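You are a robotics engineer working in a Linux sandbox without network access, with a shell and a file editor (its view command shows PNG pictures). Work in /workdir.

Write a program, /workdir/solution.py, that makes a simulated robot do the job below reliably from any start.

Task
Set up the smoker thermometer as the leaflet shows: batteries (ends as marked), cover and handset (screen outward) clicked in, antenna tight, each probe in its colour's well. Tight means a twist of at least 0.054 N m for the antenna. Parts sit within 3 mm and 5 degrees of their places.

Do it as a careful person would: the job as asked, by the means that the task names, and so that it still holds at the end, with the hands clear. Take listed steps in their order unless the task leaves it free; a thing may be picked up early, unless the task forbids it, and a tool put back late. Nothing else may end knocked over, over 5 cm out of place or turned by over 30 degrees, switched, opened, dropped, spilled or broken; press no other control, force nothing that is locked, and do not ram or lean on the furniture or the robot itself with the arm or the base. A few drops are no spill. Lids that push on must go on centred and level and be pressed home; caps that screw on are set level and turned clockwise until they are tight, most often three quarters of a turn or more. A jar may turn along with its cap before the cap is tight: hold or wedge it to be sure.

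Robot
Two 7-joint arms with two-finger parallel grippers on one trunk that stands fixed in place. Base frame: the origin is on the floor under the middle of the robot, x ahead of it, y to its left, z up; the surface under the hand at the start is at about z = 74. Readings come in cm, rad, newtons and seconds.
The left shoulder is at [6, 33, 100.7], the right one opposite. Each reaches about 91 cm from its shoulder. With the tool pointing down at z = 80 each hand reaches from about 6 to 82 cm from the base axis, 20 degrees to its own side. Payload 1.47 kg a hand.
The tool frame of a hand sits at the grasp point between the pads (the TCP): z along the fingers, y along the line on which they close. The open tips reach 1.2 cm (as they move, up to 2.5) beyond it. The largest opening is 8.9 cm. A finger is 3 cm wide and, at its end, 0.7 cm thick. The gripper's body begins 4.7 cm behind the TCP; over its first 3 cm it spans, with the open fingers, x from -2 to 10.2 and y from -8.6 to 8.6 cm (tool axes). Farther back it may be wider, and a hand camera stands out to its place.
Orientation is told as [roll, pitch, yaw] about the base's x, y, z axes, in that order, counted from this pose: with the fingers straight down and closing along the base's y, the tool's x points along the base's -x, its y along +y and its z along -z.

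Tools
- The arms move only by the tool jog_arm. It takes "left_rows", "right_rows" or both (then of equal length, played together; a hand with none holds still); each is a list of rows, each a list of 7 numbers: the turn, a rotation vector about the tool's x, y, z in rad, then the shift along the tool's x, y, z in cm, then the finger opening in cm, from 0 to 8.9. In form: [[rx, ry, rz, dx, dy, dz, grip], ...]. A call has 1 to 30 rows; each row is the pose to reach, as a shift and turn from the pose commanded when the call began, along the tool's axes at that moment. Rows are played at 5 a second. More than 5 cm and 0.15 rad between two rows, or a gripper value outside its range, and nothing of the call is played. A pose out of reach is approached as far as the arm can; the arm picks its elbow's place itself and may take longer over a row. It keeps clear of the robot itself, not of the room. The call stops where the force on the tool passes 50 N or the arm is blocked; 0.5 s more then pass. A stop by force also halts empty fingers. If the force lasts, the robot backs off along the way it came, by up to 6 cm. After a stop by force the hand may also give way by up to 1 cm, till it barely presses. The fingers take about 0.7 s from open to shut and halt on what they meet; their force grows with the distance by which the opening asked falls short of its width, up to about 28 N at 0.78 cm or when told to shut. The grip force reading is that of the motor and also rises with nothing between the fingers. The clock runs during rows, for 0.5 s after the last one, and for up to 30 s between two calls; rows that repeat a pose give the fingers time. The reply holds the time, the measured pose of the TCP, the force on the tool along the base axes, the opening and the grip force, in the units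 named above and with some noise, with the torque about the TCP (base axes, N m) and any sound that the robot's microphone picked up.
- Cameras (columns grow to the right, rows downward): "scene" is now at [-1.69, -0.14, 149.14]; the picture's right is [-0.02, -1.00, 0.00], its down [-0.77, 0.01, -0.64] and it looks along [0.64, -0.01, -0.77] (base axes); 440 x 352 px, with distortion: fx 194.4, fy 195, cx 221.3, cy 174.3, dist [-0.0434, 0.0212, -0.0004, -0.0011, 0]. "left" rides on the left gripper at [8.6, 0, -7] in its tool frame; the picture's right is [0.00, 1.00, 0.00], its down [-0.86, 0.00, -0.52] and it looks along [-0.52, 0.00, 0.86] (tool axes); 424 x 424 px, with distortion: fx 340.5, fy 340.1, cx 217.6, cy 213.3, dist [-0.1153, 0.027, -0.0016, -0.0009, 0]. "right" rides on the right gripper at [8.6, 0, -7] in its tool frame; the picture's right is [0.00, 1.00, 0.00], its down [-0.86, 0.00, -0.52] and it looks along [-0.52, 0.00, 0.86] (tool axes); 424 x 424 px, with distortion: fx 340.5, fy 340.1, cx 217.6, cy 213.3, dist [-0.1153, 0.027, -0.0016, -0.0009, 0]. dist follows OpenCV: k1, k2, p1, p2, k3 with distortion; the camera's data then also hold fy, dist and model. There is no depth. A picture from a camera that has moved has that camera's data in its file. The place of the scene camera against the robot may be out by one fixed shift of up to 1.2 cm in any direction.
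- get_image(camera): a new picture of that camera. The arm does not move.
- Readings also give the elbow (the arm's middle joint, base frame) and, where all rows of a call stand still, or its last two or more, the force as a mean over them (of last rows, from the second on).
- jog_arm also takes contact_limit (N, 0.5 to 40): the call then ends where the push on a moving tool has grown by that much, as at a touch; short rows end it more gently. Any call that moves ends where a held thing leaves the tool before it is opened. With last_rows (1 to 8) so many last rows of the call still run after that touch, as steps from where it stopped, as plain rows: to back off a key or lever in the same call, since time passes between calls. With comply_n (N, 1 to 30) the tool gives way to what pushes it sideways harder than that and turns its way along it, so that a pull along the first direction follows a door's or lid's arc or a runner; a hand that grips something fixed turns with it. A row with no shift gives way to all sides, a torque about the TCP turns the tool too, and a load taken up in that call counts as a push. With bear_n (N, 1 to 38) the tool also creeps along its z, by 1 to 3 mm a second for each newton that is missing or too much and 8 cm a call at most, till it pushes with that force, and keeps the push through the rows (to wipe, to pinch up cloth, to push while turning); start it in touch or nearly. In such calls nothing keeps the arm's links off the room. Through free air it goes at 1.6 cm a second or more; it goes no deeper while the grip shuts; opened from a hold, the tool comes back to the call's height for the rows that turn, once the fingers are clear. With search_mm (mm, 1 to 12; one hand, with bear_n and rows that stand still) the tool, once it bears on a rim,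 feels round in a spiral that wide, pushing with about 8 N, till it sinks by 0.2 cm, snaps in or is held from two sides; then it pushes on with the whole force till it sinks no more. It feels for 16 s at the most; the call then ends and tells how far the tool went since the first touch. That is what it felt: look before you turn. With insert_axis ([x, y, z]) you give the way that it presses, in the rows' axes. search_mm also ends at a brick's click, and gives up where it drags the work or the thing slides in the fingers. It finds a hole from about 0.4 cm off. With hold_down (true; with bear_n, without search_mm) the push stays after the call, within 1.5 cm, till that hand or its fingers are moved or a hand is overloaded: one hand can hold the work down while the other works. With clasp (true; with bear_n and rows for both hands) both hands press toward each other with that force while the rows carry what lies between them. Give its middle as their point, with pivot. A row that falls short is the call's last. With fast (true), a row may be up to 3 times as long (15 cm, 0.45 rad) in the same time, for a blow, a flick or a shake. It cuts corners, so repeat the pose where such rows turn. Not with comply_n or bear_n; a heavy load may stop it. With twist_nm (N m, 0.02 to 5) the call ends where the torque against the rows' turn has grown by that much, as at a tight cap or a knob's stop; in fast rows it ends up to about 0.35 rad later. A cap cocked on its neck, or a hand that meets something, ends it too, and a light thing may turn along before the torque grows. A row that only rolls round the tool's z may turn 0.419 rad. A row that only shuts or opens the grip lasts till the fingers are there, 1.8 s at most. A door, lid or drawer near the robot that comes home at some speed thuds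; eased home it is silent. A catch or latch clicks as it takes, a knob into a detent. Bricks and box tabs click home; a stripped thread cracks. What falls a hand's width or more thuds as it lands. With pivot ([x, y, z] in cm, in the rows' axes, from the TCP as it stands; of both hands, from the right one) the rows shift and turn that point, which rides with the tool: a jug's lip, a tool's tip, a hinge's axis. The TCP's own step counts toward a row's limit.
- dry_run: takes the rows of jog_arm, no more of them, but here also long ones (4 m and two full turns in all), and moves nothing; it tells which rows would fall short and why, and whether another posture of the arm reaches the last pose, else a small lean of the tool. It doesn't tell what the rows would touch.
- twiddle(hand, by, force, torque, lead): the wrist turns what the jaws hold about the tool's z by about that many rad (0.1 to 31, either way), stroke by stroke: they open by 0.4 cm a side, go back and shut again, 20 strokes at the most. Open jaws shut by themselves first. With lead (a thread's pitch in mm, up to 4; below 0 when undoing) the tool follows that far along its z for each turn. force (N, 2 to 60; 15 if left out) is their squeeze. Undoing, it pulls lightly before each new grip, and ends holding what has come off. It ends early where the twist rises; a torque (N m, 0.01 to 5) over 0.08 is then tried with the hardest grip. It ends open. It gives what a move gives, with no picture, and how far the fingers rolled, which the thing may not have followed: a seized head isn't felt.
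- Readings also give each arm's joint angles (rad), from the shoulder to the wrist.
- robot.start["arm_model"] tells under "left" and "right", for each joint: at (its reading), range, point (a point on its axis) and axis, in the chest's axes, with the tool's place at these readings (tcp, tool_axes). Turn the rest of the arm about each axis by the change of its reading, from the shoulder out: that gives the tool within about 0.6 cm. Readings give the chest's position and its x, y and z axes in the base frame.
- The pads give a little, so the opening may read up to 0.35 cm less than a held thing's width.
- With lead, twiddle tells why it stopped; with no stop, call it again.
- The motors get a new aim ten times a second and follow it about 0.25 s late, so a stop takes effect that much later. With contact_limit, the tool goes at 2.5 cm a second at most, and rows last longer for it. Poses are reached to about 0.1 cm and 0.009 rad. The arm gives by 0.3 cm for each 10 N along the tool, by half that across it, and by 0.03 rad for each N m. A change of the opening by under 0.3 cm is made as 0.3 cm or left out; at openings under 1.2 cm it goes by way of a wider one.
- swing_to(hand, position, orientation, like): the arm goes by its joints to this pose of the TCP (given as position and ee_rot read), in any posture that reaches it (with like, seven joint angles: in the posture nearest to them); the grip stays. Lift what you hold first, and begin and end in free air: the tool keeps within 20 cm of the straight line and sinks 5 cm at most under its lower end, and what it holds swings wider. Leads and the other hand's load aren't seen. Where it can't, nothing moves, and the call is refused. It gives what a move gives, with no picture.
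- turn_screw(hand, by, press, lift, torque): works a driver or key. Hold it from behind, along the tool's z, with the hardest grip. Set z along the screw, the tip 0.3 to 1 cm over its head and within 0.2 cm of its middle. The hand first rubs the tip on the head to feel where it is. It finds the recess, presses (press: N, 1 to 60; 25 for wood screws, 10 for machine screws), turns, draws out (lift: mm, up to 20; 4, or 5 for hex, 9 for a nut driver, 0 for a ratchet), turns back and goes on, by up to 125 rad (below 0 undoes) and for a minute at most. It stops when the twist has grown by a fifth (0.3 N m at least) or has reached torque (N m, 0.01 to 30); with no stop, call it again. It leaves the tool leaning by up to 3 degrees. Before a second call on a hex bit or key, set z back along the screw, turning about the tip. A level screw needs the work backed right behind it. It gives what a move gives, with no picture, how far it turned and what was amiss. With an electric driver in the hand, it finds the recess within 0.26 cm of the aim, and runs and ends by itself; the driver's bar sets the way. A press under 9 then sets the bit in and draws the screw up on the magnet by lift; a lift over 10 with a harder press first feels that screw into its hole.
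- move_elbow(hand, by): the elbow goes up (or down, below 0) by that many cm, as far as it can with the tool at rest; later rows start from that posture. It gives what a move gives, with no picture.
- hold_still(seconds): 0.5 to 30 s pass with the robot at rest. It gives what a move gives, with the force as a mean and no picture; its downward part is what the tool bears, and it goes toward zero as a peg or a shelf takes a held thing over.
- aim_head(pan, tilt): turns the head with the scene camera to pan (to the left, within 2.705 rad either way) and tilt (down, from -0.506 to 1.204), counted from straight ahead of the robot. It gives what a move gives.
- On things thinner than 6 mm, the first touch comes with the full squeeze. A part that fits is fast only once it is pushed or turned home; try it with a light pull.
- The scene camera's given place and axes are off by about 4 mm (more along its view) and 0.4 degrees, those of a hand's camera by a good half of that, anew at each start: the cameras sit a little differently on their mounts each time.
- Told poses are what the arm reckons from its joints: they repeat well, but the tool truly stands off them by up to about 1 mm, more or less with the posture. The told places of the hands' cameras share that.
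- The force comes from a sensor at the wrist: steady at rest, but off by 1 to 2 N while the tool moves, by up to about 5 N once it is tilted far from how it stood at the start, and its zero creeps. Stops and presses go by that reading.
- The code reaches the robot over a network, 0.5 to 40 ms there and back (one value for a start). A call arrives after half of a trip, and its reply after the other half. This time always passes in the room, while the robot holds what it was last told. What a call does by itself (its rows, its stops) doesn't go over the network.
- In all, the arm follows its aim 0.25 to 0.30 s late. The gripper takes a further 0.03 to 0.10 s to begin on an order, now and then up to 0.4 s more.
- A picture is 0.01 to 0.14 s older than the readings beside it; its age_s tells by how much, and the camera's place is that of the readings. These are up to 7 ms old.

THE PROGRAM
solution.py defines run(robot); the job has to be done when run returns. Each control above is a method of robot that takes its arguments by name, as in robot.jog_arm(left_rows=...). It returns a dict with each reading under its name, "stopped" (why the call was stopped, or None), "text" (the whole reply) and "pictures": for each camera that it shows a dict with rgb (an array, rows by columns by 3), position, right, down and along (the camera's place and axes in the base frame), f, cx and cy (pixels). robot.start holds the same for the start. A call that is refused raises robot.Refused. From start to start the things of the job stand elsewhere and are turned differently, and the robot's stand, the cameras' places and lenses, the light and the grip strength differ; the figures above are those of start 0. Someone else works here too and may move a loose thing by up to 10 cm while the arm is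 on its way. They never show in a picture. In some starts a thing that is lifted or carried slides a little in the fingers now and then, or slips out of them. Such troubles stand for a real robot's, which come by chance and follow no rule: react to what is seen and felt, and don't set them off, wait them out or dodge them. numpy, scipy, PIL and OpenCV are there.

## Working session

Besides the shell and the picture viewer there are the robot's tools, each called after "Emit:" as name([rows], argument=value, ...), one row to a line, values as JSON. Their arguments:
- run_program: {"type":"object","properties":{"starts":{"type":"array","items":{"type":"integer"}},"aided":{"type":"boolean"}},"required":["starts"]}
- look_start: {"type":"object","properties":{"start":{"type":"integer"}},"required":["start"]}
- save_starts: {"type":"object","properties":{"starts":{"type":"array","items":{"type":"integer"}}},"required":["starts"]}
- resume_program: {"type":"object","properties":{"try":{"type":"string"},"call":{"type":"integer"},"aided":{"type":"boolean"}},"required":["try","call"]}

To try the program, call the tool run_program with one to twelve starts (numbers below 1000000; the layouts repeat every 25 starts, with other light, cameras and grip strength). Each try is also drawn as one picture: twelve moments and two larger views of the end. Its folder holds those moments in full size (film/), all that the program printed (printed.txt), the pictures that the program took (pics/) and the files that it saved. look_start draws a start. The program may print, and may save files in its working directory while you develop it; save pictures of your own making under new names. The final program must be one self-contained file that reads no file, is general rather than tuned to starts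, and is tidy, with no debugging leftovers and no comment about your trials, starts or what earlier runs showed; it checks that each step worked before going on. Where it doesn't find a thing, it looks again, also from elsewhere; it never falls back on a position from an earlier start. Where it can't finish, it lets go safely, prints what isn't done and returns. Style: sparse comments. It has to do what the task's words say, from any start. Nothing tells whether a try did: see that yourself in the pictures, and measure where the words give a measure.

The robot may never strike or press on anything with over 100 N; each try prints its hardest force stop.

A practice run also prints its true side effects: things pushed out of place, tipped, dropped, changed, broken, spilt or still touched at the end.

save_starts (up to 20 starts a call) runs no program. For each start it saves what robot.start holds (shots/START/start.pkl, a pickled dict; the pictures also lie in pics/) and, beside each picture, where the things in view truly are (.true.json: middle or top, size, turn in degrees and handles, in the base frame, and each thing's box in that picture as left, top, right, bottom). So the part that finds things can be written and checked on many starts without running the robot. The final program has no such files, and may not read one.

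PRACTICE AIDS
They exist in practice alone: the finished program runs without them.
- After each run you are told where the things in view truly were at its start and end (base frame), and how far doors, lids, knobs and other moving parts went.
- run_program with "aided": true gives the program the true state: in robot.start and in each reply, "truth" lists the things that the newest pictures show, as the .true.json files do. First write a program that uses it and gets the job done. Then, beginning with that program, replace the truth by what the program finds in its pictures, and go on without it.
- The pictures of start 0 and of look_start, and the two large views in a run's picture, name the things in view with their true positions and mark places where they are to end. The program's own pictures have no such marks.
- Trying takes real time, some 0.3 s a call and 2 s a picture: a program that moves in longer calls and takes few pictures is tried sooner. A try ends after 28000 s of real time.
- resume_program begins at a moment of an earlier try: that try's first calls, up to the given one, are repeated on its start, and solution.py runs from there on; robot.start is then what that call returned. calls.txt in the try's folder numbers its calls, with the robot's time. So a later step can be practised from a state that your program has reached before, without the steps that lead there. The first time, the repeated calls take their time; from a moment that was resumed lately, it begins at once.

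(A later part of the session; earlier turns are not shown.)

```bash
cd /workdir && cat src/d_vision.py src/e_parts.py
```

```text
# ---------------------------------------------------------------- pictures

def camera_pose(data):
    axes = Rotation.from_matrix(np.c_[data['right'], data['down'], data['along']]).as_matrix()
    return pose(axes, data['position'])


class View:
    """A picture from a hand's camera."""

    def __init__(self, data, arm):
        self.arm, self.width, self.tool = arm, arm.width, arm.pose
        self.raw = cv2.GaussianBlur(np.asarray(data['rgb'], np.float32), (0, 0), 0.6)
        self.size = np.array(self.raw.shape[1::-1])
        self.focal = np.array([data['f'], data.get('fy', data['f'])], float)
        self.centre = np.array([data['cx'], data['cy']], float)
        self.dist = np.array(data.get('dist', np.zeros(5)), float)
        self.region = True

    @property
    def pose(self):
        return self.tool @ self.arm.camera

    @property
    def rgb(self):
        return self.raw * self.arm.gains.astype(np.float32)

    def pixels(self, Q):
        """Pixels of points in the camera's frame."""
        xy = np.clip(Q[..., :2] / np.maximum(Q[..., 2:], 0.1), -1.3, 1.3)
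        k1, k2, p1, p2, k3 = self.dist
        r2 = (xy ** 2).sum(-1, keepdims=True)
        bent = xy * (1 + r2 * (k1 + r2 * (k2 + r2 * k3)) + 2 * (xy @ [p2, p1])[..., None]) + r2 * [p2, p1]
        return self.centre + self.focal * bent

    def project(self, P):
        return self.pixels(apply(inv(self.pose), P))

    def within(self, uv, margin=4):
        return ((uv >= margin) & (uv < self.size - 1 - margin)).all(-1)

    def rays(self, uv):
        K = np.array([[self.focal[0], 0, self.centre[0]], [0, self.focal[1], self.centre[1]], [0, 0, 1]])
        xy = cv2.undistortPoints(np.asarray(uv, float).reshape(-1, 1, 2), K, self.dist)[:, 0]
        return unit(np.c_[xy, np.ones(len(xy))] @ self.pose[:3, :3].T)

    def at_height(self, uv, z):
        eye, rays = self.pose[:3, 3], self.rays(uv)
        return eye + rays * ((z - eye[2]) / np.minimum(rays[:, 2], -0.05))[:, None]

    def sees(self, P, blocks):
        blocks = np.vstack([blocks, moved(self.tool, fingers(self.width))])
        return self.within(self.project(P)) & ~hidden(P, self.pose[:3, 3], blocks)

    def colours(self, P):
        return sample(self.rgb, self.project(P))

    def mask(self, tone):
        hsv = cv2.cvtColor(self.rgb, cv2.COLOR_RGB2HSV)
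        hsv[..., 0] = (hsv[..., 0] + 30) % 360 - 30
        ranges = [cv2.inRange(hsv, np.float32(low), np.float32(high)) for low, high in SHADES[tone]]
        return np.any(ranges, 0) & self.region

    def keep_to_changes(self, before, height):
        """Limits the masks to what differs from an earlier picture from the same place."""
        pixels = np.indices(self.size).T
        then = before.colours(self.at_height(pixels, height).reshape(*pixels.shape[:2], 3))
        now, then = (np.log(cv2.GaussianBlur(image.mean(2), (0, 0), 1) + 6) for image in (self.rgb, then))
        now, near = now - np.median(now - then), np.ones((3, 3), np.uint8)
        changed = np.maximum(cv2.erode(then, near) - now, now - cv2.dilate(then, near)) > 0.11
        self.region = cv2.morphologyEx(changed.view(np.uint8), cv2.MORPH_CLOSE, np.ones((7, 7), np.uint8)) > 0

    def shows(self, mask, P):
        return sample(mask.astype(np.float32), self.project(P))

    def hull(self, P):
        """The mask of the pixels that a convex thing covers."""
        mask = np.zeros(self.raw.shape[:2], np.uint8)
        Q = apply(inv(self.pose), P)
        Q = Q[Q[:, 2] > 1]
        if len(Q) > 2:
            cv2.fillConvexPoly(mask, cv2.convexHull(np.round(self.pixels(Q)).astype(np.int32)), 1)
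        return mask.view(bool)

    def paint(self, B):
        """The same for boxes, together with the fingers."""
        pixels = np.indices(self.size // 4).T
        enter, leave = ray_hits(self.pose[:3, 3], self.rays(4 * pixels + 1.5),
                                np.vstack([B, moved(self.tool, fingers(self.width))]))
        mask = (leave > np.maximum(enter, 0)).any(1).reshape(pixels.shape[:2])
        return cv2.resize(mask.astype(np.float32), self.raw.shape[1::-1]) > 0.1


def filled(mask):
    out = mask.astype(np.uint8)
    cv2.drawContours(out, cv2.findContours(out, cv2.RETR_EXTERNAL, cv2.CHAIN_APPROX_SIMPLE)[0], -1, 1, -1)
    return out > 0


def blobs(mask, least):
    """The patches of a mask, each as its own mask, its middle and its area."""
    mask = cv2.morphologyEx(filled(mask).view(np.uint8), cv2.MORPH_OPEN, np.ones((3, 3), np.uint8))
    _, labels, stats, middles = cv2.connectedComponentsWithStats(mask)
    return [(labels == i, middles[i], stats[i, 4]) for i in np.argsort(-stats[:, 4]) if i and stats[i, 4] >= least]


def halves(blob):
    """A patch cut in two across and along, in case that it is two things that touch."""
    pixels = np.indices(blob.shape[::-1]).T
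    offsets = pixels - pixels[blob].mean(0)
    axes = np.linalg.eigh(np.cov(offsets[blob].T))[1].T
    return [half for axis in (*axes, *-axes) for half in blobs(blob & (offsets @ axis > 0), 40)[:1]]


def crossing(eyes, rays):
    """The point nearest to the rays, and how far they miss it."""
    across = [np.eye(3) - np.outer(ray, ray) for ray in rays]
    point = np.linalg.lstsq(np.vstack(across), np.concatenate([A @ e for A, e in zip(across, eyes)]), rcond=None)[0]
    return point, max(np.linalg.norm(A @ (point - e)) for A, e in zip(across, eyes))


def sample(image, uv):
    uv = np.asarray(uv, np.float32)
    flat = uv.reshape(-1, uv.shape[-2], 2)
    out = cv2.remap(image, flat, None, cv2.INTER_LINEAR, borderMode=cv2.BORDER_REPLICATE)
    return out.reshape(uv.shape[:-1] + image.shape[2:])


# ---------------------------------------------------------------- fitting shapes to edges

def hull_edges(piece, C, focal):
    """Points on the outline of a convex piece with their tangents and outward directions."""
    Q = apply(C, piece.points)
    if Q[:, 2].min() < 1.5:
        return None
    flat = Q[:, :2] / Q[:, 2:] * focal
    a = cv2.convexHull(flat.astype(np.float32), returnPoints=False)[:, 0]
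    b = np.roll(a, -1)
    side = flat[b] - flat[a]
    length = np.linalg.norm(side, axis=1) + 1e-9
    ends = np.cumsum(length)
    n = int(np.clip(ends[-1] / piece.spacing, 10, 300))
    s = (np.arange(n) + 0.5) / n * ends[-1]
    before, k, after = (np.searchsorted(ends, (s + d) % ends[-1]) for d in (-2, 0, 2))
    keep = (unit(side[before]) * unit(side[after])).sum(1) > 0.7
    keep &= ~(piece.mute[a[k]] & piece.mute[b[k]])
    k, u = k[keep], 1 - ((ends[k] - s) / length[k])[keep]
    near, far = (1 - u) / Q[a[k], 2], u / Q[b[k], 2]
    tangent = piece.points[b[k]] - piece.points[a[k]]
    P = piece.points[a[k]] + tangent * (far / (near + far))[:, None]
    return np.stack([P, unit(tangent), unit(P - piece.points.mean(0))], 1), flat[a]


def band_edges(band, eye):
    """The same for the side of a cylinder round the z axis."""
    mid, half = np.arctan2(eye[1], eye[0]), np.arccos(min(band.radius / np.hypot(*eye[:2]), 1))
    rows = []
    for angle in (mid - half, mid + half):
        out = np.array([np.cos(angle), np.sin(angle), 0])
        rows += [(band.radius * out + z * Z, Z, out) for z in np.linspace(band.z0 + 0.3, band.z1 - 0.3, 10)]
    for angle in mid + half * np.linspace(-0.45, 0.45, 5):
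        out = np.array([np.cos(angle), np.sin(angle), 0])
        rows += [(band.radius * out + z * Z, np.cross(Z, out), s * Z) for z, s in ((band.z0, -1), (band.z1, 1))]
    return np.array(rows)


def outline(view, body, C, blocks):
    """The visible edge points of a body at C in the camera's frame.

    Each comes with its tangent, the way outward, its tone and, on a needle, the point across from it."""
    eye, edges, rings = inv(C)[:3, 3], [], []
    for piece in body.pieces:
        if isinstance(piece, Band):
            edges.append((piece, band_edges(piece, eye)))
        elif piece.normal is None or unit(eye - piece.points.mean(0)) @ piece.normal > 0.3:
            found = hull_edges(piece, C, view.focal)
            if found:
                edges.append((piece, found[0]))
                if piece.normal is None:
                    rings.append((piece, found[1]))
    rows = [np.zeros((0, 5, 3))]
    for piece, E in edges:
        Q = apply(C, E[:, 0])
        keep = view.within(view.pixels(Q))
        for other, ring in rings:
            if other is not piece and getattr(piece, 'normal', 0) is None and other.tone == piece.tone:
                side = unit(np.roll(ring, -1, 0) - ring)
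                d = (Q[:, :2] / Q[:, 2:] * view.focal)[:, None] - ring
                keep &= (side[:, 0] * d[..., 1] - side[:, 1] * d[..., 0]).min(1) < -2
        tone = np.broadcast_to(unit(np.array(TONES[piece.tone], float)), (len(E), 1, 3))
        twin = E[:, :1] * [-1, -1, 1] if piece.tone == 'needle' else E[:, :1]
        rows.append(np.concatenate([E, tone, twin], 1)[keep])
    E = np.concatenate(rows)
    return E[~hidden(E[:, 0], eye, np.vstack([body.blocks, moved(inv(C), blocks)]))] if len(E) else E


def steps(view, image, E, C, reach):
    """The edge points' pixels and normals, and the step in colour at each distance s along the normals."""
    uv, along, out = (view.pixels(apply(C, E[:, 0] + 0.01 * d)) for d in (0, E[:, 1], E[:, 2]))
    tangent = unit(along - uv)
    normal = tangent[:, ::-1] * [1, -1]
    normal *= np.sign((normal * (out - uv)).sum(1))[:, None]
    s = np.arange(-reach - 1, reach + 1.01, 0.5)

    def across(points):
        line = points[:, None] + s[:, None] * normal[:, None]
        profile = sum(sample(image, line + k * tangent[:, None]) for k in (-1.5, 0, 1.5)) / 3
        drop = profile[:, :-2] - profile[:, 2:]
        drop = (drop[:, :-2] + 2 * drop[:, 1:-1] + drop[:, 2:]) / 4
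        return np.where(E[:, 3].any(1)[:, None], (drop * E[:, None, 3]).sum(2), np.linalg.norm(drop, axis=2))

    drop, paired = across(uv), (E[:, 4] != E[:, 0]).any(1)
    if paired.any():
        drop[paired] = np.sqrt(drop[paired] * across(view.pixels(apply(C, E[:, 4])))[paired])
    return uv, normal, s[2:-2], drop


def trace(view, image, E, C, reach):
    """Looks across each edge point for the step in colour: its pixel, the normal and the strength."""
    uv, normal, s, drop = steps(view, image, E, C, reach)
    i = np.argmax((drop * (1 - 0.4 * (s / reach) ** 2))[:, 1:-1], 1) + 1
    k = np.arange(len(i))
    i = np.clip(i - 1 + np.argmax([drop[k, i + d] for d in (-1, 0, 1)], 0), 1, len(s) - 2)
    a, b, c = (drop[k, i + d] for d in (-1, 0, 1))
    offset = s[i] + 0.25 * (a - c) / np.minimum(a - 2 * b + c, -1e-6)
    found = (b >= a) & (b >= c) & (b > 3)
    return uv + np.where(found, offset, 0)[:, None] * normal, normal, np.minimum(b / 12, 1) * found


def align(targets, place, spread, reaches):
    """Finds the parameters x for which the bodies' outlines lie on the pictures' edges.

    A target is a view, a body and what may hide it; place(x) gives each body in its camera's frame.
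    Returns x and, for each target, how many points were looked for and how many were met."""
    spread = np.asarray(spread, float)
    x = np.zeros(len(spread))
    images = [view.rgb for view, _, _ in targets]
    covers = [moved(inv(view.pose), blocks) for view, _, blocks in targets]
    for reach in reaches:
        marks = []
        for (view, body, _), image, blocks, C in zip(targets, images, covers, place(x)):
            E = outline(view, body, C, blocks)
            marks.append((view, E[:, 0], *trace(view, image, E, C, reach)) if len(E) else None)
        if not any(marks):
            return x, np.zeros((len(targets), 2))

        def misses(x):
            return np.concatenate([((m[0].pixels(apply(C, m[1])) - m[2]) * m[3]).sum(1)
                                   for m, C in zip(marks, place(x)) if m])

        strength = np.concatenate([m[4] for m in marks if m])
        r = misses(x)
        J = np.stack([(misses(x + 1e-3 * d) - r) / 1e-3 for d in np.diag(spread)], 1)
        y = np.zeros(len(x))
        for scale in np.geomspace(reach / 2, max(reach / 6, 0.45), 6):
            w = strength / (1 + ((r + J @ y) / scale) ** 2)
            y = np.linalg.solve(J.T @ (J * w[:, None]) + np.eye(len(x)), -J.T @ (w * r) - x / spread)
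        x = x + y * spread
    met = iter((abs(r + J @ y) < 1.1) & (strength > 0))
    return x, np.array([(len(m[1]), sum(next(met) for _ in m[1])) if m else (0, 0) for m in marks], float)


def nudged(T, x, pivot):
    return pivot @ pose(rot(x[3:6]), x[:3]) @ inv(pivot) @ T


def fit(views, body, T, spread, blocks, reaches=(8, 5, 3, 2), pivot=None):
    """Refines a body's pose. The spread tells how far it may shift and turn in the pivot's frame."""
    pivot = shift(T[:3, 3]) if pivot is None else pivot
    targets = [(v, body, np.vstack([blocks, moved(v.tool, fingers(v.width))])) for v in views]
    cameras = [inv(v.pose) for v in views]
    x, counts = align(targets, lambda x: [C @ nudged(T, x, pivot) for C in cameras], spread, reaches)
    return nudged(T, x, pivot), counts


def agreement(counts, least=12):
    """The share of the outline that was met."""
    looked, met = np.reshape(counts, (-1, 2)).sum(0)
    return met / max(looked, least)


# ---------------------------------------------------------------- parts

Grasp = namedtuple('Grasp', 'tool width opening cost')
GRAZE = -0.12
NEUTRAL, ORANGE = (0.3, 0.33, 0.37), (0.63, 0.27, 0.1)


def spins(step):
    return [turn(a * DEG * Z) for a in range(0, 360, step)]


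def pinch(tip, direction, closing, width, spare, cost):
    """The grasp that has the middle of the fingertips at tip."""
    tool = frame(np.cross(closing, direction), direction, tip - tip_reach(width) * direction)
    return Grasp(tool, width, min(width + spare, OPEN), cost)


def end_grasps(width, heights, spare):
    """Grasps from the upper end of a rod; the fingers' lowest corner comes to one of the heights."""
    return [pinch((z + 1.5 * np.sin(tilt * DEG)) * Z, rot(tilt * DEG * Y) @ -Z, side * Y, width, spare,
                  tilt / 25 + rank / 2)
            for rank, z in enumerate(heights) for tilt in (0, 8, 16, 24, 32) for side in (1, -1)]


def cross_grasps(width, z0, z1, tilts, spares, depth=0.42):
    """Grasps across the stretch of a rod from z0 to z1."""
    out, line = [], np.outer(np.arange(z0, z1, 0.05), Z)
    for tilt, offset, side, spare in product(tilts, np.arange(-7, 8) * 0.4, (1, -1), spares):
        direction = rot(tilt * DEG * Y) @ -X
        tip = ((z0 + z1) / 2 + offset) * Z - (depth - 1.5 * abs(np.sin(tilt * DEG))) * X
        grasp = pinch(tip, direction, side * Y, width, spare, 0)
        Q = apply(inv(grasp.tool), line)
        pinched = line[(abs(Q[:, 0]) < 1.5) & (Q[:, 2] < tip_reach(width)), 2]
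        if len(pinched) > 16:
            cost = abs(pinched.mean() - (z0 + z1) / 2) / 2 + 30 / len(pinched) + 0.5 * (spare < max(spares))
            out.append(grasp._replace(cost=cost + 8 * (0.42 - depth)))
    return out


def length_grasps(length, middle, spares):
    """Grasps of a lying rod by its two ends."""
    return [pinch(np.array([-depth, offset, middle]), -X, side * Z, length, spare,
                  4 + abs(offset) + (spare < 1.5) - 5 * depth)
            for depth, offset, side, spare in product((0.45, 0.3, 0.15), (0, 0.5, -0.5, 1, -1), (1, -1), spares)]


def box_grasps(middle, half, costs, bite, tilts, spares, overhang=0.1):
    """Grasps of a box; costs holds the pairs of an approach direction and a closing axis."""
    out = []
    for (straight, closing), cost in costs.items():
        straight, closing = np.array(straight), np.array(closing)
        across = np.cross(straight, closing)
        depth, length, width = (half @ abs(a) for a in (straight, across, 2 * closing))
        room = int(max(length - 1.5 + overhang, 0) / 0.8)
        for k, tilt, side, spare in product(range(-room, room + 1), tilts, (1, -1), spares):
            reach = min(bite - depth, depth - 0.3 - 1.5 * abs(np.sin(tilt * DEG)))
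            direction = rot(tilt * DEG * closing) @ straight
            tip = middle + reach * straight + 0.8 * k * across
            if length < 1.5:
                tip = tip + 0.5 * bite * np.tan(tilt * DEG) * np.cross(closing, straight)
            out.append(pinch(tip, direction, side * closing, width, spare,
                             cost + abs(k) / 2 + abs(tilt) / 25 + 0.5 * (spare < max(spares))))
    return out


class Part:
    """A loose part.

    core: the corners of the piece by whose tone it is found; shape: boxes round it; rests: the ways
    it may lie, the safest first; flip_axes: half turns that leave the core as it is; marks: points,
    with the way they face and their colour, that tell those flips apart; turns: turns about z that
    change nothing; seat: its place in the dock's frame; entry and rim: its height over the seat when
    it has gone in freely and when it has missed; play: how far it may be off and still go in; snug:
    its opening has to be felt for; proof: the likeness that shows it to be seated.

    While the job runs it lies at place, or at held in the tool frame of its holder. lead: where to
    search for it; stands: its holders on the board; source: where it was picked up; margin: the
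    clearance that a grasp has to have; faint: it lies on something of its own tone; failed: the tool
    poses that did not get it; awkward: the arms and grasps with which it had to be laid down again.
    """
    turns, marks, round, large, snug, proof = [np.eye(4)], [], False, False, False, 0.6

    def __init__(self, name, seat, lead):
        self.name, self.seat, self.lead = name, seat, np.array(lead, float)
        self.place = self.holder = self.held = self.source = None
        self.stands, self.views, self.failed, self.awkward = [], [], [], []
        self.done = self.clicked = self.faint = False
        self.margin = GRAZE
        self.middle = (self.core.min(0) + self.core.max(0)) / 2
        self.flips = [shift(self.middle) @ turn(np.pi * axis) @ shift(-self.middle) for axis in self.flip_axes]

    @property
    def pose(self):
        return self.holder.aim @ self.held if self.holder else self.place

    @property
    def two_faced(self):
        """Whether it may lie flipped with hardly any change in its outline."""
        return bool(self.marks) or self.large

    def keep_clearer(self):
        self.margin = max(self.margin, 0) + 0.15

    def facing(self, T):
        """The way that the side faces from which the part has to be seen, if there is one."""
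        return None

    def levelled(self, T):
        """The same pose, for a round part with its y axis level."""
        if not self.round:
            return T
        y = np.cross(Z, T[:3, 2]) if abs(T[2, 2]) < 0.995 else Y
        return frame(np.cross(y, T[:3, 2]), T[:3, 2], T[:3, 3])


class Battery(Part):
    """Its z axis points to the white plus end."""
    tone, round, turns, flip_axes = 'green', True, spins(5), [0 * Y, Y]
    core = lathe((0.7, -2.5), (0.7, 1.0))
    shape = boxes((-0.7, 0.7, -0.7, 0.7, -2.5, 2.5))
    body = Body([Band(0.7, -2.5, 1.0, 'green'), Band(0.7, 1.0, 2.45, 'any')], boxes())
    marks = [(p, unit(p * [1, 1, 0]), NEUTRAL) for p in lathe((0.7, 1.4), (0.7, 1.7), (0.7, 2.0))]
    rests = [rot(90 * DEG * Y)]
    grasps = (cross_grasps(1.4, -2.4, 2.4, (0, 8, -8, 18, -18, 30, -30, 45, -45), (1.5, 0.6))
              + cross_grasps(1.4, -2.4, 2.4, (0, 12, -12), (0.9,), 0.24) + length_grasps(5.0, 0, (1.6, 0.8)))
    entry, rim, play = 0.55, 1.5, 0.14


class Cover(Part):
    """Its x axis is the long one and its tab points along z."""
    tone, large, turns, flip_axes = 'dark', True, [np.eye(4), turn(np.pi * Z)], [0 * X, X]
    shape = boxes((-5, 5, -3, 3, -0.1, 0.1), (-1.7, 1.7, -0.7, 0.7, 0.1, 1.4),
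                  (4.2, 4.55, -2.55, 2.55, -0.8, -0.1), (-4.55, -4.2, -2.55, 2.55, -0.8, -0.1))
    core = corners(shape)[0]
    body = Body([solid(P, 'any' if i == 1 else 'dark') for i, P in enumerate(corners(shape))], shape)
    rests = [np.eye(3), rot(25 * DEG * X), rot(-25 * DEG * X)]
    grasps = (box_grasps(0.75 * Z, shape[1, 4], {((0, 0, -1), (0, 1, 0)): 0, ((0, 0, -1), (1, 0, 0)): 1},
                         1.0, (0, 8, -8, 16, -16), (2.4, 1.2))
              + box_grasps(0 * Z, np.array([4, 3, 1.0]), {((0, 0, 1), (0, 1, 0)): 2}, 1.4, (0,), (2.4,)))
    entry, rim, play, snug = 0.13, 0.72, 0.2, True


class Antenna(Part):
    """Its origin is at the threaded end."""
    tone, round, turns, flip_axes = 'dark', True, spins(10), [0 * Y, Y]
    core = lathe((0.63, 0), (0.63, 7.8))
    shape = boxes((-0.9, 0.9, -0.9, 0.9, 0, 2.3), (-0.63, 0.63, -0.63, 0.63, 2.3, 7.8))
    body = Body([solid(lathe((0.9, 0), (0.9, 2.2), (0.63, 2.7)), 'dark', None, 4),
                 solid(lathe((0.63, 2.2), (0.63, 7.2), (0.4, 7.8)), 'dark', None, 4)], boxes())
    rests = [rot(93 * DEG * Y), np.eye(3)]
    grasps = end_grasps(1.27, (4.4, 3.2), 2.2) + cross_grasps(1.27, 2.8, 7.2, range(-60, 46, 15), (1.6, 0.6))
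    grasps = [g for g in grasps if gap(moved(g.tool, gripper(g.width)), boxes((-0.9, 0.9, -0.9, 0.9, 0, 2.5))) > 0]
    grasps += cross_grasps(1.8, 0.2, 2.2, range(-45, 46, 15), (1.6, 0.6), 0.25) + length_grasps(7.8, 3.9, (0.9,))
    entry, rim, play, snug = 0.5, 0.9, 0.2, True


class Probe(Part):
    """Its origin is at the needle's point."""
    round, turns, flip_axes = True, spins(10), [0 * Y, Y]
    core = lathe((0.45, 8.8), (0.75, 9.0), (0.75, 11.7), (0.5, 12.1))
    shape = boxes((-0.75, 0.75, -0.75, 0.75, 8.8, 12.1), (-0.2, 0.2, -0.2, 0.2, 0, 8.8))
    rests = [rot(86 * DEG * Y), np.eye(3)]
    grasps = (end_grasps(1.5, (9.4,), 1.2) + cross_grasps(1.5, 9, 11.7, range(-45, 46, 15), (1.6, 0.6))
              + cross_grasps(1.5, 9, 11.7, range(-45, 46, 15), (0.7,), 0.2))
    entry, rim, play, proof = 0.0, 8.8, 0.3, 0.3

    def __init__(self, colour):
        super().__init__(f'{colour} probe', shift(WELLS[colour] - 8.8 * Z), (4.5, -22.5, 10.8))
        self.tone = colour
        self.stands = [shift([4.5, -16.5 - 4 * k, 0.4]) for k in range(4)]
        needle = solid(lathe((0.02, 0), (0.2, 0.8), (0.2, 8.8)), 'needle', lambda P: P[:, 2] > 8, 4)
        self.body = Body([solid(self.core, colour, None, 4), needle], boxes((-0.55, 0.55, -0.55, 0.55, 9, 11.7)))


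class Handset(Part):
    """Its screen faces -x and lies toward +z, above the buttons."""
    tone, large, flip_axes = 'orange', True, [0 * X, X, Y, Z]
    shape = boxes((-0.9, 0.9, -2.8, 2.8, -3.9, 3.9))
    core = chamfered(shape, 0.2)
    body = Body([solid(core, 'orange')], boxes())
    marks = [(np.array([x, y, z]), np.sign(x) * X, NEUTRAL if x < 0 < z else ORANGE)
             for x in (-0.9, 0.9) for y in (-0.8, 0.8) for z in (-2.2, -1.9, 1.9, 2.2)]
    rests = [rot(90 * DEG * Y), np.eye(3), rot(90 * DEG * X)]
    grasps = box_grasps(0 * Z, shape[0, 4], {
        (tuple(s * d), tuple(c)): cost for s in (1, -1) for d, c, cost in (
            (X, Y, 0), (Z, Y, 0), (X, Z, 1.5), (Z, X, 1), (Y, X, 1))}, 1.7, (0, 12, -12, 24, -24), (2.2, 1.0))
    grasps += box_grasps(0 * Z, shape[0, 4], {((s, 0, 0), (0, 1, 0)): 3 for s in (1, -1)},
                         1.1, (0, 12, -12), (0.8,), 1.7)
    entry, rim, play, snug = 0.1, 1.5, 0.2, True

    def facing(self, T):
        return -T[:3, 0]
```

```bash
cd /workdir && cat src/f_recognition.py src/g_world.py
```

```text
# ---------------------------------------------------------------- recognising things

PADS = 1.5 * Z
# How a part may move between the pads: down, sideways and by a swing; last, the camera's error across.
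SLIDES = np.array([(sink, *aside, error) for sink, aside, error in product(
    np.arange(-3, 40) * 0.04, [(0, k * 0.025) for k in range(-20, 21)] + [(k * 0.05, 0) for k in range(-12, 13)],
    (0, -0.08, 0.08))])


def spot_dock(view):
    """The dock's pose, from the coloured wells, or None."""
    height = TABLE_Z + BOARD_THICKNESS + TOWER_TOP
    seen = {tone: [view.at_height(b[1], height)[0] for b in blobs(view.mask(tone), 20)[:12]] for tone in WELLS}
    best, most = None, 0.5
    for first, second in (('green', 'blue'), ('red', 'green')):
        for a, b, yaw in product(seen[first], seen[second], (0, -0.12, 0.12)):
            if abs(np.linalg.norm(a - b) - np.linalg.norm(WELLS[first] - WELLS[second])) < 0.7:
                T = frame(rot(yaw * Z) @ np.cross(a - b, Z), Z, a) @ shift(-WELLS[first])
                T, counts = fit([view], dock_body(False), T, (2, 2, 0.002, 0.002, 0.002, 0.2), boxes(),
                                (14, 10, 6, 3, 2))
                if agreement(counts, 80) > most:
                    best, most = T, agreement(counts, 80)
    return best


def calibrate(arm, views, dock):
    """Fits the dock and the camera's seat on the hand to several pictures at once."""
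    targets = [(v, dock_body(), moved(v.tool, fingers(v.width))) for v in views]

    def place(x):
        camera = arm.camera @ pose(rot(x[9:]), x[6:9])
        return [inv(v.tool @ camera) @ nudged(dock, x, dock) for v in views]

    spread = (1, 1, 0.002, 0.002, 0.002, 0.05, 0.4, 0.4, 0.6, 0.006, 0.006, 0.006)
    x, counts = align(targets, place, spread, (14, 10, 6, 3, 2, 2))
    if agreement(counts) < 0.6:
        raise Trouble('the dock looks different from different sides')
    arm.camera = arm.camera @ pose(rot(x[9:]), x[6:9])
    return nudged(dock, x, dock)


def balance(arm, views, dock):
    """Sets the camera's gains so that the dock's deck is a fixed grey."""
    P = apply(dock, list(product(np.linspace(-1, 2, 4), np.r_[-11:2, 8:12], [DECK])))
    blocks = moved(dock, DOCK_TOP)
    arm.gains = arm.gains * 70 / np.median(np.vstack([v.colours(P)[v.sees(P, blocks)] for v in views]), 0)


def plus_side(views, dock, slot):
    """Which way along y the mark in a slot has its plus end: the end that is not green."""
    blocks, votes = moved(dock, np.vstack([DOCK_BASE, DOCK_TOP])), 0.0
    P = apply(dock, [(slot, y, BAY_FLOOR + 0.02) for y in (3.3, 5.75)])
    for view in views:
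        votes += (view.sees(P, blocks) * (2 * view.shows(view.mask('green'), P) - 1)) @ [1, -1]
    return 1 if votes > 0 else -1


def spot_leaflet(views, board):
    """The pose of the leaflet that stands behind the board, or None."""
    def rim(by):
        foot = [(x, -14.1 + by, 0) for x in np.linspace(-20, 20, 21)]
        return apply(LEAFLET_FACE, foot + [(s * (21 - by), y, 0) for s in (1, -1) for y in range(-13, -6)])

    tries = np.array([board @ pose(rot(yaw * DEG * Z), (x, y, -BOARD_THICKNESS)) for x, y, yaw in product(
        np.arange(22.5, 38, 0.7), np.arange(-16, 17, 1.0), range(-14, 15, 2))])
    blocks, scores = moved(board, np.vstack([FLOORS[:1], DOCK_TOP, FIXTURES])), np.zeros(len(tries))
    for view in views:
        usable = ~view.paint(blocks)
        paper = view.mask('paper') & usable
        inside, outside = (rim(by) @ tries[:, :3, :3].transpose(0, 2, 1) + tries[:, None, :3, 3] for by in (0.6, -0.8))
        both = view.within(view.project(inside)) & view.within(view.project(outside))
        scores += (both * view.shows(paper, inside) * view.shows(usable & ~paper, outside)).sum(1)
    tent = [(x, y, z) for y in (-21, 21) for x, z in ((-9.65, 0), (9.65, 0), (0, 26.5))]
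    T, counts = fit(views, Body([solid(tent, 'paper')], boxes()), tries[scores.argmax()],
                    (1, 1, 0.002, 0.002, 0.002, 0.05), blocks)
    return T if counts[:, 1].sum() > 25 else None


def overlap(part, T, sightings):
    """How well the core's outline covers the patches that were seen."""
    shared = whole = 0
    for view, blob, usable in sightings:
        covered = view.hull(apply(T, part.core)) & usable
        shared += np.count_nonzero(covered & blob)
        whole += np.count_nonzero(covered | blob)
    return shared / max(whole, 1)


def mismatch(part, T, views, blocks):
    """How far the colours at a part's marks are from what they should be."""
    misses = []
    for view in views:
        points, normals, colours = map(np.array, zip(*part.marks))
        P = apply(T, points)
        facing = (normals @ T[:3, :3].T * unit(view.pose[:3, 3] - P)).sum(1) > 0.3
        rgb = view.colours(P)
        dimness = 1 - rgb.max(1) / (1.2 * view.colours(apply(T, [part.middle])).max() + 1)
        miss = abs(rgb / (rgb.sum(1, keepdims=True) + 1) - colours).sum(1) + 0.3 * np.maximum(dimness, 0)
        misses += list(np.minimum(miss, 0.4)[facing & view.sees(P, blocks)])
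    return np.mean(misses) if misses else 0.15


def tab_mismatch(part, T, views, blocks):
    """The same for the cover, whose tab shows as shading on one of its faces."""
    face, misses = np.array(list(product(np.linspace(-3.3, 3.3, 56), np.linspace(-2.2, 2.2, 38), [0.1]))), []
    for view in views:
        side = np.sign(apply(inv(T), view.pose[:3, 3])[2])
        F = T @ part.flips[int(side < 0)]
        eye, P = apply(inv(F), view.pose[:3, 3]), apply(F, face)
        grey = cv2.GaussianBlur(view.rgb.mean(2), (0, 0), 0.1 * view.focal[0] / np.linalg.norm(eye))
        slopes = view.shows(np.hypot(*np.gradient(np.log(grey + 6))), P)
        seen, tab = view.sees(P + 0.3 * F[:3, 2], blocks), hidden(face, eye, grown(part.shape[1:2], 0.2))
        if unit(eye)[2] > 0.4 and min(seen[tab].mean(), seen[~tab].mean()) > 0.4:
            relief = np.percentile(slopes[seen & tab], 88) / (np.percentile(slopes[seen & ~tab], 75) + 1e-6)
            misses.append(np.interp(side * (relief - 1.55), (-0.3, 0.3), (0.3, 0)))
    return np.mean(misses) if misses else 0.15


def likeness(part, T, counts, views, blocks):
    """From 0 to 1: how well both the edges and the tone bear out a fitted pose."""
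    P = apply(T, part.middle + np.vstack([k * (part.core - part.middle) for k in (0.3, 0.55, 0.8)]))
    tones = np.concatenate([v.shows(filled(v.mask(part.tone)), P)[v.sees(P, blocks)] for v in views])
    return agreement(counts) * min(1, 1.2 * tones.sum() / max(len(tones), 5))


def rough_poses(part, views, usable, spot, radius):
    """Poses that roughly explain the patches of the part's tone near a spot."""
    size, options = np.ptp(part.core, axis=0).max(), []
    for view, mask in zip(views, usable):
        eye = view.pose[:3, 3]
        patches = blobs(view.mask(part.tone) & mask, 40)[:12]
        whole = np.sort(np.ptp(part.core, axis=0))[1:].prod() * (view.focal[0] / np.linalg.norm(spot - eye)) ** 2
        patches += [half for blob, _, area in patches if 1.3 < area / whole < 3 for half in halves(blob)]
        found = [(view, blob, mask, view.rays(middle)[0]) for blob, middle, _ in patches]
        options.append([f for f in found if np.linalg.norm(np.cross(f[3], spot - eye)) < radius + size / 2])
    pairs = []
    for seen in product(*options):
        point, miss = crossing([f[0].pose[:3, 3] for f in seen], [f[3] for f in seen])
        if miss < 0.4 + size / 6 and point[2] > TABLE_Z - 1.5:
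            pairs.append((np.linalg.norm(point - spot), point, [f[:3] for f in seen]))
    poses = []
    for (_, point, sightings), rest in product(sorted(pairs, key=lambda p: p[0])[:5], part.rests):
        under = -((corners(part.shape) - part.middle) @ rest[2]).min()
        points = [point] + [np.mean([view.at_height(view.project(point), floor + under)[0] for view in views], 0)
                            for floor in TABLE_Z + np.cumsum([0, BOARD_THICKNESS, DECK])]
        yaws = [0] if part.round and rest[2, 2] > 0.99 else range(0, 180, 12)
        tries = [pose(rot(yaw * DEG * Z) @ rest, p) @ shift(-part.middle) for yaw in yaws for p in points]
        poses.append(max(((overlap(part, T, sightings), T) for T in tries), key=lambda p: p[0]))
    return [T for score, T in sorted(poses, key=lambda p: -p[0])[:4] if score > 0.3]


def refine(part, T, views, blocks, reaches, spread):
    """The fitted pose of a loose part and its likeness."""
    pivot = shift(apply(T, part.middle))
    if part.round and T[2, 2] > 0.995:
        spread = (*spread[:3], 0.003, 0.003, 0.003)
    elif part.round and part.faint and afloat(part, T, blocks, boxes()) < 0.3:
        spread = (*spread[:2], 0.02, 0.005, 0.005, spread[5])
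    pieces = [p._replace(tone='faint') if part.faint and p.tone == 'dark' else p for p in part.body.pieces]
    T, counts = fit(views, Body(pieces, part.body.blocks), T, spread, blocks, reaches, pivot)
    return part.levelled(T), likeness(part, T, counts, views, blocks)


def settled(part, T, view, blocks, floors):
    """The pose laid exactly flat where it nearly rests on a floor, and then fitted to one close picture."""
    middle, P = apply(T, part.middle), corners(part.shape).reshape(-1, 3)
    up = np.eye(3)[abs(T[2, :3]).argmax()] * np.sign(T[2, abs(T[2, :3]).argmax()])
    flat = shift(middle) @ turn(np.cross(T[:3, :3] @ up, Z)) @ shift(-middle) @ T
    for floor in floors[:, 3, 2] + floors[:, 4, 2]:
        F = raised(flat, floor - apply(flat, P)[:, 2].min())
        lift = apply(F, P)[:, 2] - apply(T, P)[:, 2]
        if -0.22 < lift.min() and lift.max() < 0.42:
            T = F
    return refine(part, T, [view], blocks, (3, 2), (0.05, 0.05, 0.001, 0.0003, 0.0003, 0.02))[0]


def afloat(part, T, blocks, floors):
    """From 0 to 1: how far a pose is from resting on something with each of its halves."""
    around = np.vstack([blocks, floors])
    gaps = [-gap(moved(T, part.shape), around)]
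    for axis, side in product(np.argsort(abs(T[2, :3]))[:2], (0, 1)):
        spans = corners(part.shape)[:, [0, -1]].transpose(0, 2, 1)
        spans[:, axis, side] = (np.maximum, np.minimum)[side](spans[:, axis, side], part.middle[axis])
        gaps.append(gap(moved(T, boxes(*spans[spans[:, axis, 0] < spans[:, axis, 1]])), around))
    return np.clip(max(gaps) - 0.15, 0, 1)


def best_flip(part, T, views, blocks, floors):
    """The likeliest of the poses that share the core's outline, and its likeness."""
    results = []
    for k, flip in enumerate(part.flips):
        F, score = refine(part, T @ flip, views, blocks, (6, 3, 2), (0.4, 0.4, 0.4, 0.1, 0.1, 0.1))
        doubt = 4 * mismatch(part, F, views, blocks) if part.marks else 0.5 * afloat(part, F, blocks, floors)
        if isinstance(part, Cover):
            doubt += 3 * tab_mismatch(part, F, views, blocks)
        results.append((score - doubt + 0.06 * F[2, 2] - 0.01 * k, F, score))
    return max(results, key=lambda r: r[0])[1:]


def recognise(part, views, spot, radius, guesses, blocks, ground, lookalikes):
    """The pose of the part near the spot, or None."""
    def possible(T):
        return min(gap(moved(T, part.shape[:1]), ground), gap(moved(T, part.shape), ground[:2])) > -0.5

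    fits = [refine(part, T, views, blocks, (6, 4, 2), (0.4, 0.4, 0.2, 0.1, 0.1, 0.1)) for T in guesses]
    fits = [(F, score) for (F, score), T in zip(fits, guesses) if score > 0.62 and distance(F, T) < 1 and possible(F)]
    guessed = len(fits)
    if max([score for _, score in fits], default=0) < 0.88:
        usable = [~view.paint(lookalikes) for view in views]
        others = [refine(part, T @ flip, views, blocks, (14, 9, 5, 3, 2), spread)
                  for T in rough_poses(part, views, usable, spot, radius)
                  for flip in part.flips[:1 if isinstance(part, Handset) else None]
                  for spread in ((1, 1, 1, 0.25, 0.25, 0.25), (1, 1, 0.02, 0.002, 0.002, 0.25))]
        fits += [(F, score - 0.05 - (0.4 if part.faint else 0.2) * afloat(part, F, blocks, ground))
                 for F, score in others if possible(F)]
    if not fits:
        return None
    k = np.argmax([score for _, score in fits])
    if k < guessed and not part.two_faced:
        return fits[k][0]
    T, score = best_flip(part, fits[k][0], views, blocks, ground)
    return T if score > 0.52 and possible(T) else None


def held_pose(part, view, blocks):
    """A large held part's pose in the tool's frame from that hand's own picture, or None."""
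    C = inv(view.arm.camera) @ part.held
    E = outline(view, part.body, C, moved(inv(view.pose), np.vstack([blocks, moved(view.tool, fingers(view.width))])))
    if len(E) < 20:
        return None
    E[:, 3] = 0
    uv, normal, s, drop = steps(view, 32 * np.sqrt(view.rgb), E, C, 45)
    peaks = np.clip((drop - 3) / 12, 0, 1) * (drop >= np.roll(drop, 1, 1)) * (drop >= np.roll(drop, -1, 1))
    strength = np.max([np.roll(peaks, k, 1) * (1 - (k / 9) ** 2) for k in range(-8, 9)], 0)
    down = unit(-view.tool[2, :3] * [1, 0, 1])
    R = Rotation.from_rotvec(np.outer(SLIDES[:, 2], Y)).as_matrix()
    p = PADS - R @ PADS + SLIDES[:, [0, 1, 3]] @ [down, np.cross(Y, down), Y]
    P = apply(part.held, E[:, 0]) @ R.transpose(0, 2, 1) + p[:, None]
    across = ((view.pixels(apply(inv(view.arm.camera), P)) - uv) * normal).sum(2)
    support = np.mean([np.interp(d, s, row, 0, 0) for d, row in zip(across.T, strength)], 0)
    k = np.argmax(support - (SLIDES != 0) @ [0.08, 0.1, 0.15, 0] - abs(SLIDES) @ [0.12, 0.25, 0.8, 0.1])
    return pose(R[k], p[k] * [1, 0, 1]) @ part.held if support[k] > 0.5 else None


def slid_pose(part, T, tool, views, blocks):
    """The pose, near T, to which a part has slid between the pads of a tool."""
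    pads, fits = tool @ shift(PADS), []
    for swing, sink in product((0, 0.25, -0.25, 0.5, -0.5), (0, 0.8)):
        F, counts = fit(views, part.body, nudged(T, [0, 0, sink, 0, swing, 0], pads),
                        (0.6, 0.03, 0.6, 0.002, 0.15, 0.002), blocks, (14, 9, 5, 3, 2), pads)
        fits.append((likeness(part, F, counts, views, blocks) - 0.1 * angle_between(F, T), F))
    score, F = max(fits, key=lambda f: f[0])
    if score < 0.45:
        raise Trouble(f"can't make out how the {part.name} lies in the fingers")
    if isinstance(part, Handset):
        F = min((F @ flip for flip in part.flips), key=lambda G: mismatch(part, G, views, blocks))
    return F


# ---------------------------------------------------------------- the room

class World:
    """The robot, what it knows of the room, and how it looks for things."""

    def __init__(self, robot):
        self.robot, self.last = robot, robot.start
        self.arms = [Arm(self, 'left'), Arm(self, 'right')]
        self.dock = self.board = None
        self.leaflet = boxes()
        self.parts, self.views, self.bare_views = [], [], []
        self.clicks, self.bay_open, self.sharing = 0, True, False

    def call(self, name, **arguments):
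        try:
            self.last = getattr(self.robot, name)(**arguments)
        except self.robot.Refused as error:
            raise Refusal(str(error)) from error
        heard = ' '.join(line for line in self.last['text'].splitlines() if line.startswith('heard'))
        self.clicks += 'snap' in heard or 'click' in heard
        return self.last

    def other(self, arm):
        return self.arms[arm is self.arms[0]]

    @property
    def floors(self):
        return moved(self.board, FLOORS)

    @property
    def ground(self):
        return np.vstack([self.floors, moved(self.dock, np.vstack([DOCK_BASE, DOCK_TOP[:1]]))])

    def loose(self, *without):
        known = [p for p in self.parts if p.place is not None and not p.holder and p not in without]
        return np.vstack([boxes()] + [moved(p.place, p.shape) for p in known])

    def fixed(self):
        return np.vstack([moved(self.dock, np.vstack([DOCK_BASE, DOCK_TOP])), moved(self.board, FIXTURES),
                          self.leaflet])

    def solids(self, *without):
        return np.vstack([self.fixed(), self.loose(*without)])

    def obstacles(self, arm):
        if self.dock is None:
            return UNEXPLORED
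        other = self.other(arm)
        unseen = [moved(self.board @ shift(p.lead), boxes((-3, 3, -8, 8, -12, 2.5)))
                  for p in self.parts if p.pose is None]
        return np.vstack([self.solids(), self.floors, moved(self.board, WALLS), other.solids(other.aim), *unseen])

    def make_room(self, arm):
        other = self.other(arm)
        if not self.sharing and distance(other.aim, other.home) > 1:
            self.sharing = True
            try:
                other.travel(other.home)
            finally:
                self.sharing = False

    def viewpoints(self, arm, point, way, marks, unlike, facing):
        """Tool poses from which the point is seen from about that far, each with a cost."""
        blocks = boxes() if self.dock is None else self.solids()
        blocks = np.vstack([blocks] + [a.solids(a.aim) for a in self.arms if a.part])
        for yaw, pitch, farther in product(range(0, 360, 30), (-15, 0, 15, 30), (0, 6, 13)):
            R = pointing_down(yaw * DEG, pitch * DEG)
            sight = R @ arm.camera[:3, :3] @ unit(np.array([0, -0.08, 1]))
            eye = point - (way + farther) * sight
            T = pose(R, eye - R @ arm.camera[:3, 3])
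            if T[2, 3] > TABLE_Z + 16.5 and arm.chain.slack(T) > 1.5:
                apart = np.arccos([min(1, sight @ unit(point - v.pose[:3, 3])) for v in unlike])
                alike = np.interp(apart, (0, 0.25, 0.72), (1.5, 0.47, 0)).sum()
                covered = hidden(marks, eye, blocks).mean() if len(marks) else 0
                covered += 0 if facing is None else max(0, 0.7 + sight @ facing)
                effort = distance(T, arm.aim) / 40 + angle_between(T, arm.aim) / 5
                yield 8 * alike + 6 * covered + farther / 8 + np.arccos(-sight[2]) + effort, arm, T

    def look(self, point, way, marks=(), unlike=(), arms=None, facing=None):
        """A picture of the point that shows the marks, from another side than the views in unlike."""
        point = np.asarray(point, float)
        arms = arms or [arm for arm in self.arms if not arm.part]
        options = [o for arm in arms for o in self.viewpoints(arm, point, way, marks, unlike, facing)]
        tries = 0
        for _, arm, T in sorted(options, key=lambda o: o[0]):
            self.make_room(arm)
            if gap(moved(T, gripper(OPEN)), self.obstacles(arm)) > 2.5 and arm.chain.posture(T) is not None:
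                try:
                    arm.travel(T)
                except Trouble:
                    tries += 1
                    if tries < 12:
                        continue
                    break
                arm.set_grip(OPEN)
                self.views.append(arm.picture())
                return self.views[-1]
        raise Trouble('found no place to look from')

    def views_of(self, point, way, marks, count, unlike=(), facing=None):
        """Pictures of the marks from different sides, out of the recent ones where they will do."""
        chosen, blocks = [], self.solids()
        for view in sorted(self.views, key=lambda v: np.linalg.norm(v.pose[:3, 3] - point)):
            sight = unit(point - view.pose[:3, 3])
            if (len(chosen) < count and np.linalg.norm(point - view.pose[:3, 3]) < way + 9
                    and view.sees(marks, blocks).mean() > 0.9 and (facing is None or sight @ facing < -0.5)
                    and all(sight @ unit(point - v.pose[:3, 3]) < 0.85 for v in [*chosen, *unlike])):
                chosen.append(view)
        while len(chosen) < count:
            chosen.append(self.look(point, way, marks, [*chosen, *unlike], facing=facing))
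        return chosen

    def find_dock(self):
        spots = [(61, 0), (58, 18), (58, -18), (45, 0), (50, 35), (50, -35)]
        if self.dock is not None:
            spots.insert(0, self.dock[:2, 3])
        earlier = []
        for x, y in spots * 2:
            earlier.append(self.look((x, y, TABLE_Z + 2), 47, unlike=earlier[-len(spots):-len(spots) + 1]))
            dock = spot_dock(earlier[-1])
            if dock is not None:
                self.set_dock(dock)
                return
        raise Trouble('the dock is nowhere to be seen')

    def set_dock(self, dock):
        for part in self.parts:
            if part.done:
                part.place = dock @ inv(self.dock) @ part.place
        self.dock = dock

    def refit_dock(self, view, *hiding):
        blocks = np.vstack([self.loose(), *hiding])
        dock, counts = fit([view], dock_body(self.bay_open), self.dock, (0.5, 0.5, 0.002, 0.001, 0.001, 0.03),
                           blocks, (14, 8, 4, 2, 2))
        if counts[0, 0] > 40 and agreement(counts) < 0.5:
            raise DockMoved('the dock is not where it was')
        self.set_dock(dock)

    def check_dock(self):
        try:
            self.refit_dock(self.dock_views(1)[0])
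        except DockMoved:
            self.find_dock()
            self.refit_dock(self.dock_views(1)[0])

    def dock_views(self, count):
        marks = apply(self.dock, oblong(-5, 2, -10, 10, DECK + 0.2))
        return self.views_of(apply(self.dock, (0, 2, DECK)), 31, marks, count)

    def survey(self):
        """Finds the dock and the leaflet and tunes both cameras."""
        self.dock, self.board, self.views = None, shift([0, 0, TABLE_Z + BOARD_THICKNESS]), []
        self.find_dock()
        self.board = self.dock
        self.leaflet = moved(self.board @ shift([24, 0, -BOARD_THICKNESS]), LEAFLET)
        for arm in sorted(self.arms, key=lambda a: a is not self.views[-1].arm):
            views = [v for v in self.views[-1:] if v.arm is arm]
            middle = apply(self.dock, (0, 0, 3))
            marks = apply(self.dock, [(x, 4.5, 1.3) for x in SLOTS] + [well + 0.1 * Z for well in WELLS.values()])
            for _ in range(3):
                views.append(self.look(middle, 28, marks, views[-2:], [arm]))
            self.set_dock(calibrate(arm, views, self.dock))
            balance(arm, views, self.dock)
            self.board = self.dock
        wide = self.look(apply(self.board, (12, 0, 0)), 47, apply(self.board, [(15, y, 0) for y in (-15, 0, 15)]))
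        leaflet = spot_leaflet([wide], self.board)
        if leaflet is None:
            leaflet = spot_leaflet(self.views, self.board)
        if leaflet is not None:
            self.leaflet = moved(leaflet, LEAFLET)

    def lookalikes(self, part, dock_too):
        """Boxes round the known things that may be taken for the part."""
        others = [p for p in self.parts if p.tone != part.tone and not isinstance(p, Handset)]
        on_dock = [WELL_MARKS[colour] for colour in WELLS if part.tone in (colour, 'orange')]
        on_dock += [boxes()] + [DOCK_BASE, DOCK_TOP] * dock_too
        return np.vstack([self.loose(part, *others), self.leaflet, moved(self.dock, np.vstack(on_dock))])

    def inspect(self, part, spot, guesses=(), unlike=()):
        """Looks closely at a spot; tells whether the part is there."""
        marks = spot + ring(np.ptp(part.core, axis=0)[:2].max() / 2 + 1.2, 1.2 * Z, 8)
        try:
            part.views, part.faint = self.views_of(spot, 27, marks, 2, unlike), False
        except Trouble:
            return False
        part.place = recognise(part, part.views, spot, 4, guesses, self.solids(part), self.ground,
                               self.lookalikes(part, part.tone == 'dark'))
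        return part.place is not None

    def inspect_dock(self, part):
        """Looks for a dark part on the dark dock, against earlier pictures; tells whether it is there."""
        if part.tone != 'dark' or not self.bare_views:
            return False
        part.views, part.faint, deck = [], True, apply(self.dock, DECK * Z)
        for before in self.bare_views:
            before.arm.travel(before.tool)
            before.arm.set_grip(OPEN)
            before.arm.line(before.arm.exactly(before.tool), rest=1)
            part.views.append(before.arm.picture())
            part.views[-1].keep_to_changes(before, deck[2])
        T = part.place = recognise(part, part.views, deck, 12, [], self.solids(part), self.ground, self.leaflet)
        if T is not None and gap(moved(T, part.shape), moved(self.dock, DOCK_BASE)) > 1:
            return self.inspect(part, apply(T, part.middle), [T])
        return T is not None

    def leads(self, part, view, thorough):
        """The spots where a picture shows patches that may be the part."""
        sizes, eye = np.sort(np.ptp(part.core, axis=0)), view.pose[:3, 3]
        mask = view.mask(part.tone) & ~view.paint(self.lookalikes(part, part.tone == 'dark' or not thorough))
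        raised_places = grown(moved(self.board, FIXTURES[:1]), 1), grown(moved(self.dock, DOCK_TOP[:1]), 1)
        spots = []
        for _, middle, pixels in blobs(mask, 20):
            ray = view.rays(middle)
            enter, leave = ray_hits(eye, ray, np.vstack(raised_places))
            on_board = view.at_height(middle, self.board[2, 3] + 0.8)[0]
            for spot in [on_board, *(eye + np.outer(enter[enter < leave], ray))]:
                area = pixels * (np.linalg.norm(spot - eye) / view.focal[0]) ** 2 / (sizes[1] * sizes[2])
                if (0.1 if thorough else 0.25) < area < 2.6 and 24 < spot[0] < 92 and abs(spot[1]) < 66:
                    spots.append(spot)
        return sorted(spots, key=lambda s: np.hypot(*(s - apply(self.board, part.lead))[:2]))[:5]

    def scan(self, part, area, thorough, tried, unlike):
        """Looks over an area, and closely at what may be the part; if thorough, once more from other sides."""
        point = apply(self.board, (*area, 0))
        try:
            unlike.append(self.views_of(point, 40, point + ring(6, 3.5 * Z, 8), 1, unlike[-1:])[0])
        except Trouble:
            return False
        for spot in self.leads(part, unlike[-1], thorough):
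            before = [views for other, views in tried if np.linalg.norm(spot - other) < 2.5]
            if len(before) <= thorough:
                if self.inspect(part, spot, unlike=sum(before, [])):
                    return True
                tried.append((spot, part.views))
        return False

    def lose(self, part):
        """Keeps of a part's place no more than a lead for the search."""
        part.lead = apply(inv(self.board) @ part.pose, part.middle)
        if part.holder:
            part.holder.part = None
        part.place = part.holder = None

    def find(self, part):
        """Looks for a part where it should be, then where it may have fallen, then all over the table."""
        groups = []
        if part.place is not None:
            groups.append([part.place])
            self.lose(part)
        lead = apply(self.board, part.lead)
        groups += [group for group in ([self.board @ T for T in part.stands], [self.dock @ part.seat])
                   if any(np.hypot(*(T[:2, 3] - lead[:2])) < 4 for T in group)]
        for group in groups + [[T] for g in groups if len(g) > 1 for T in g]:
            if self.inspect(part, np.mean([apply(T, part.middle) for T in group], 0), group):
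                return
        if self.inspect_dock(part):
            return
        here = tuple(part.lead[:2])
        areas = sorted(AREAS, key=lambda area: np.linalg.norm(area - part.lead[:2]))
        tried, earlier = [], {area: [] for area in [here] + areas}
        for thorough, some in ((False, [here] + areas[:2]), (True, [here]), (False, areas[2:]), (True, areas)):
            if any(self.scan(part, area, thorough, tried, earlier[area]) for area in some):
                return
        raise Lost(f'the {part.name} is nowhere to be seen')
```

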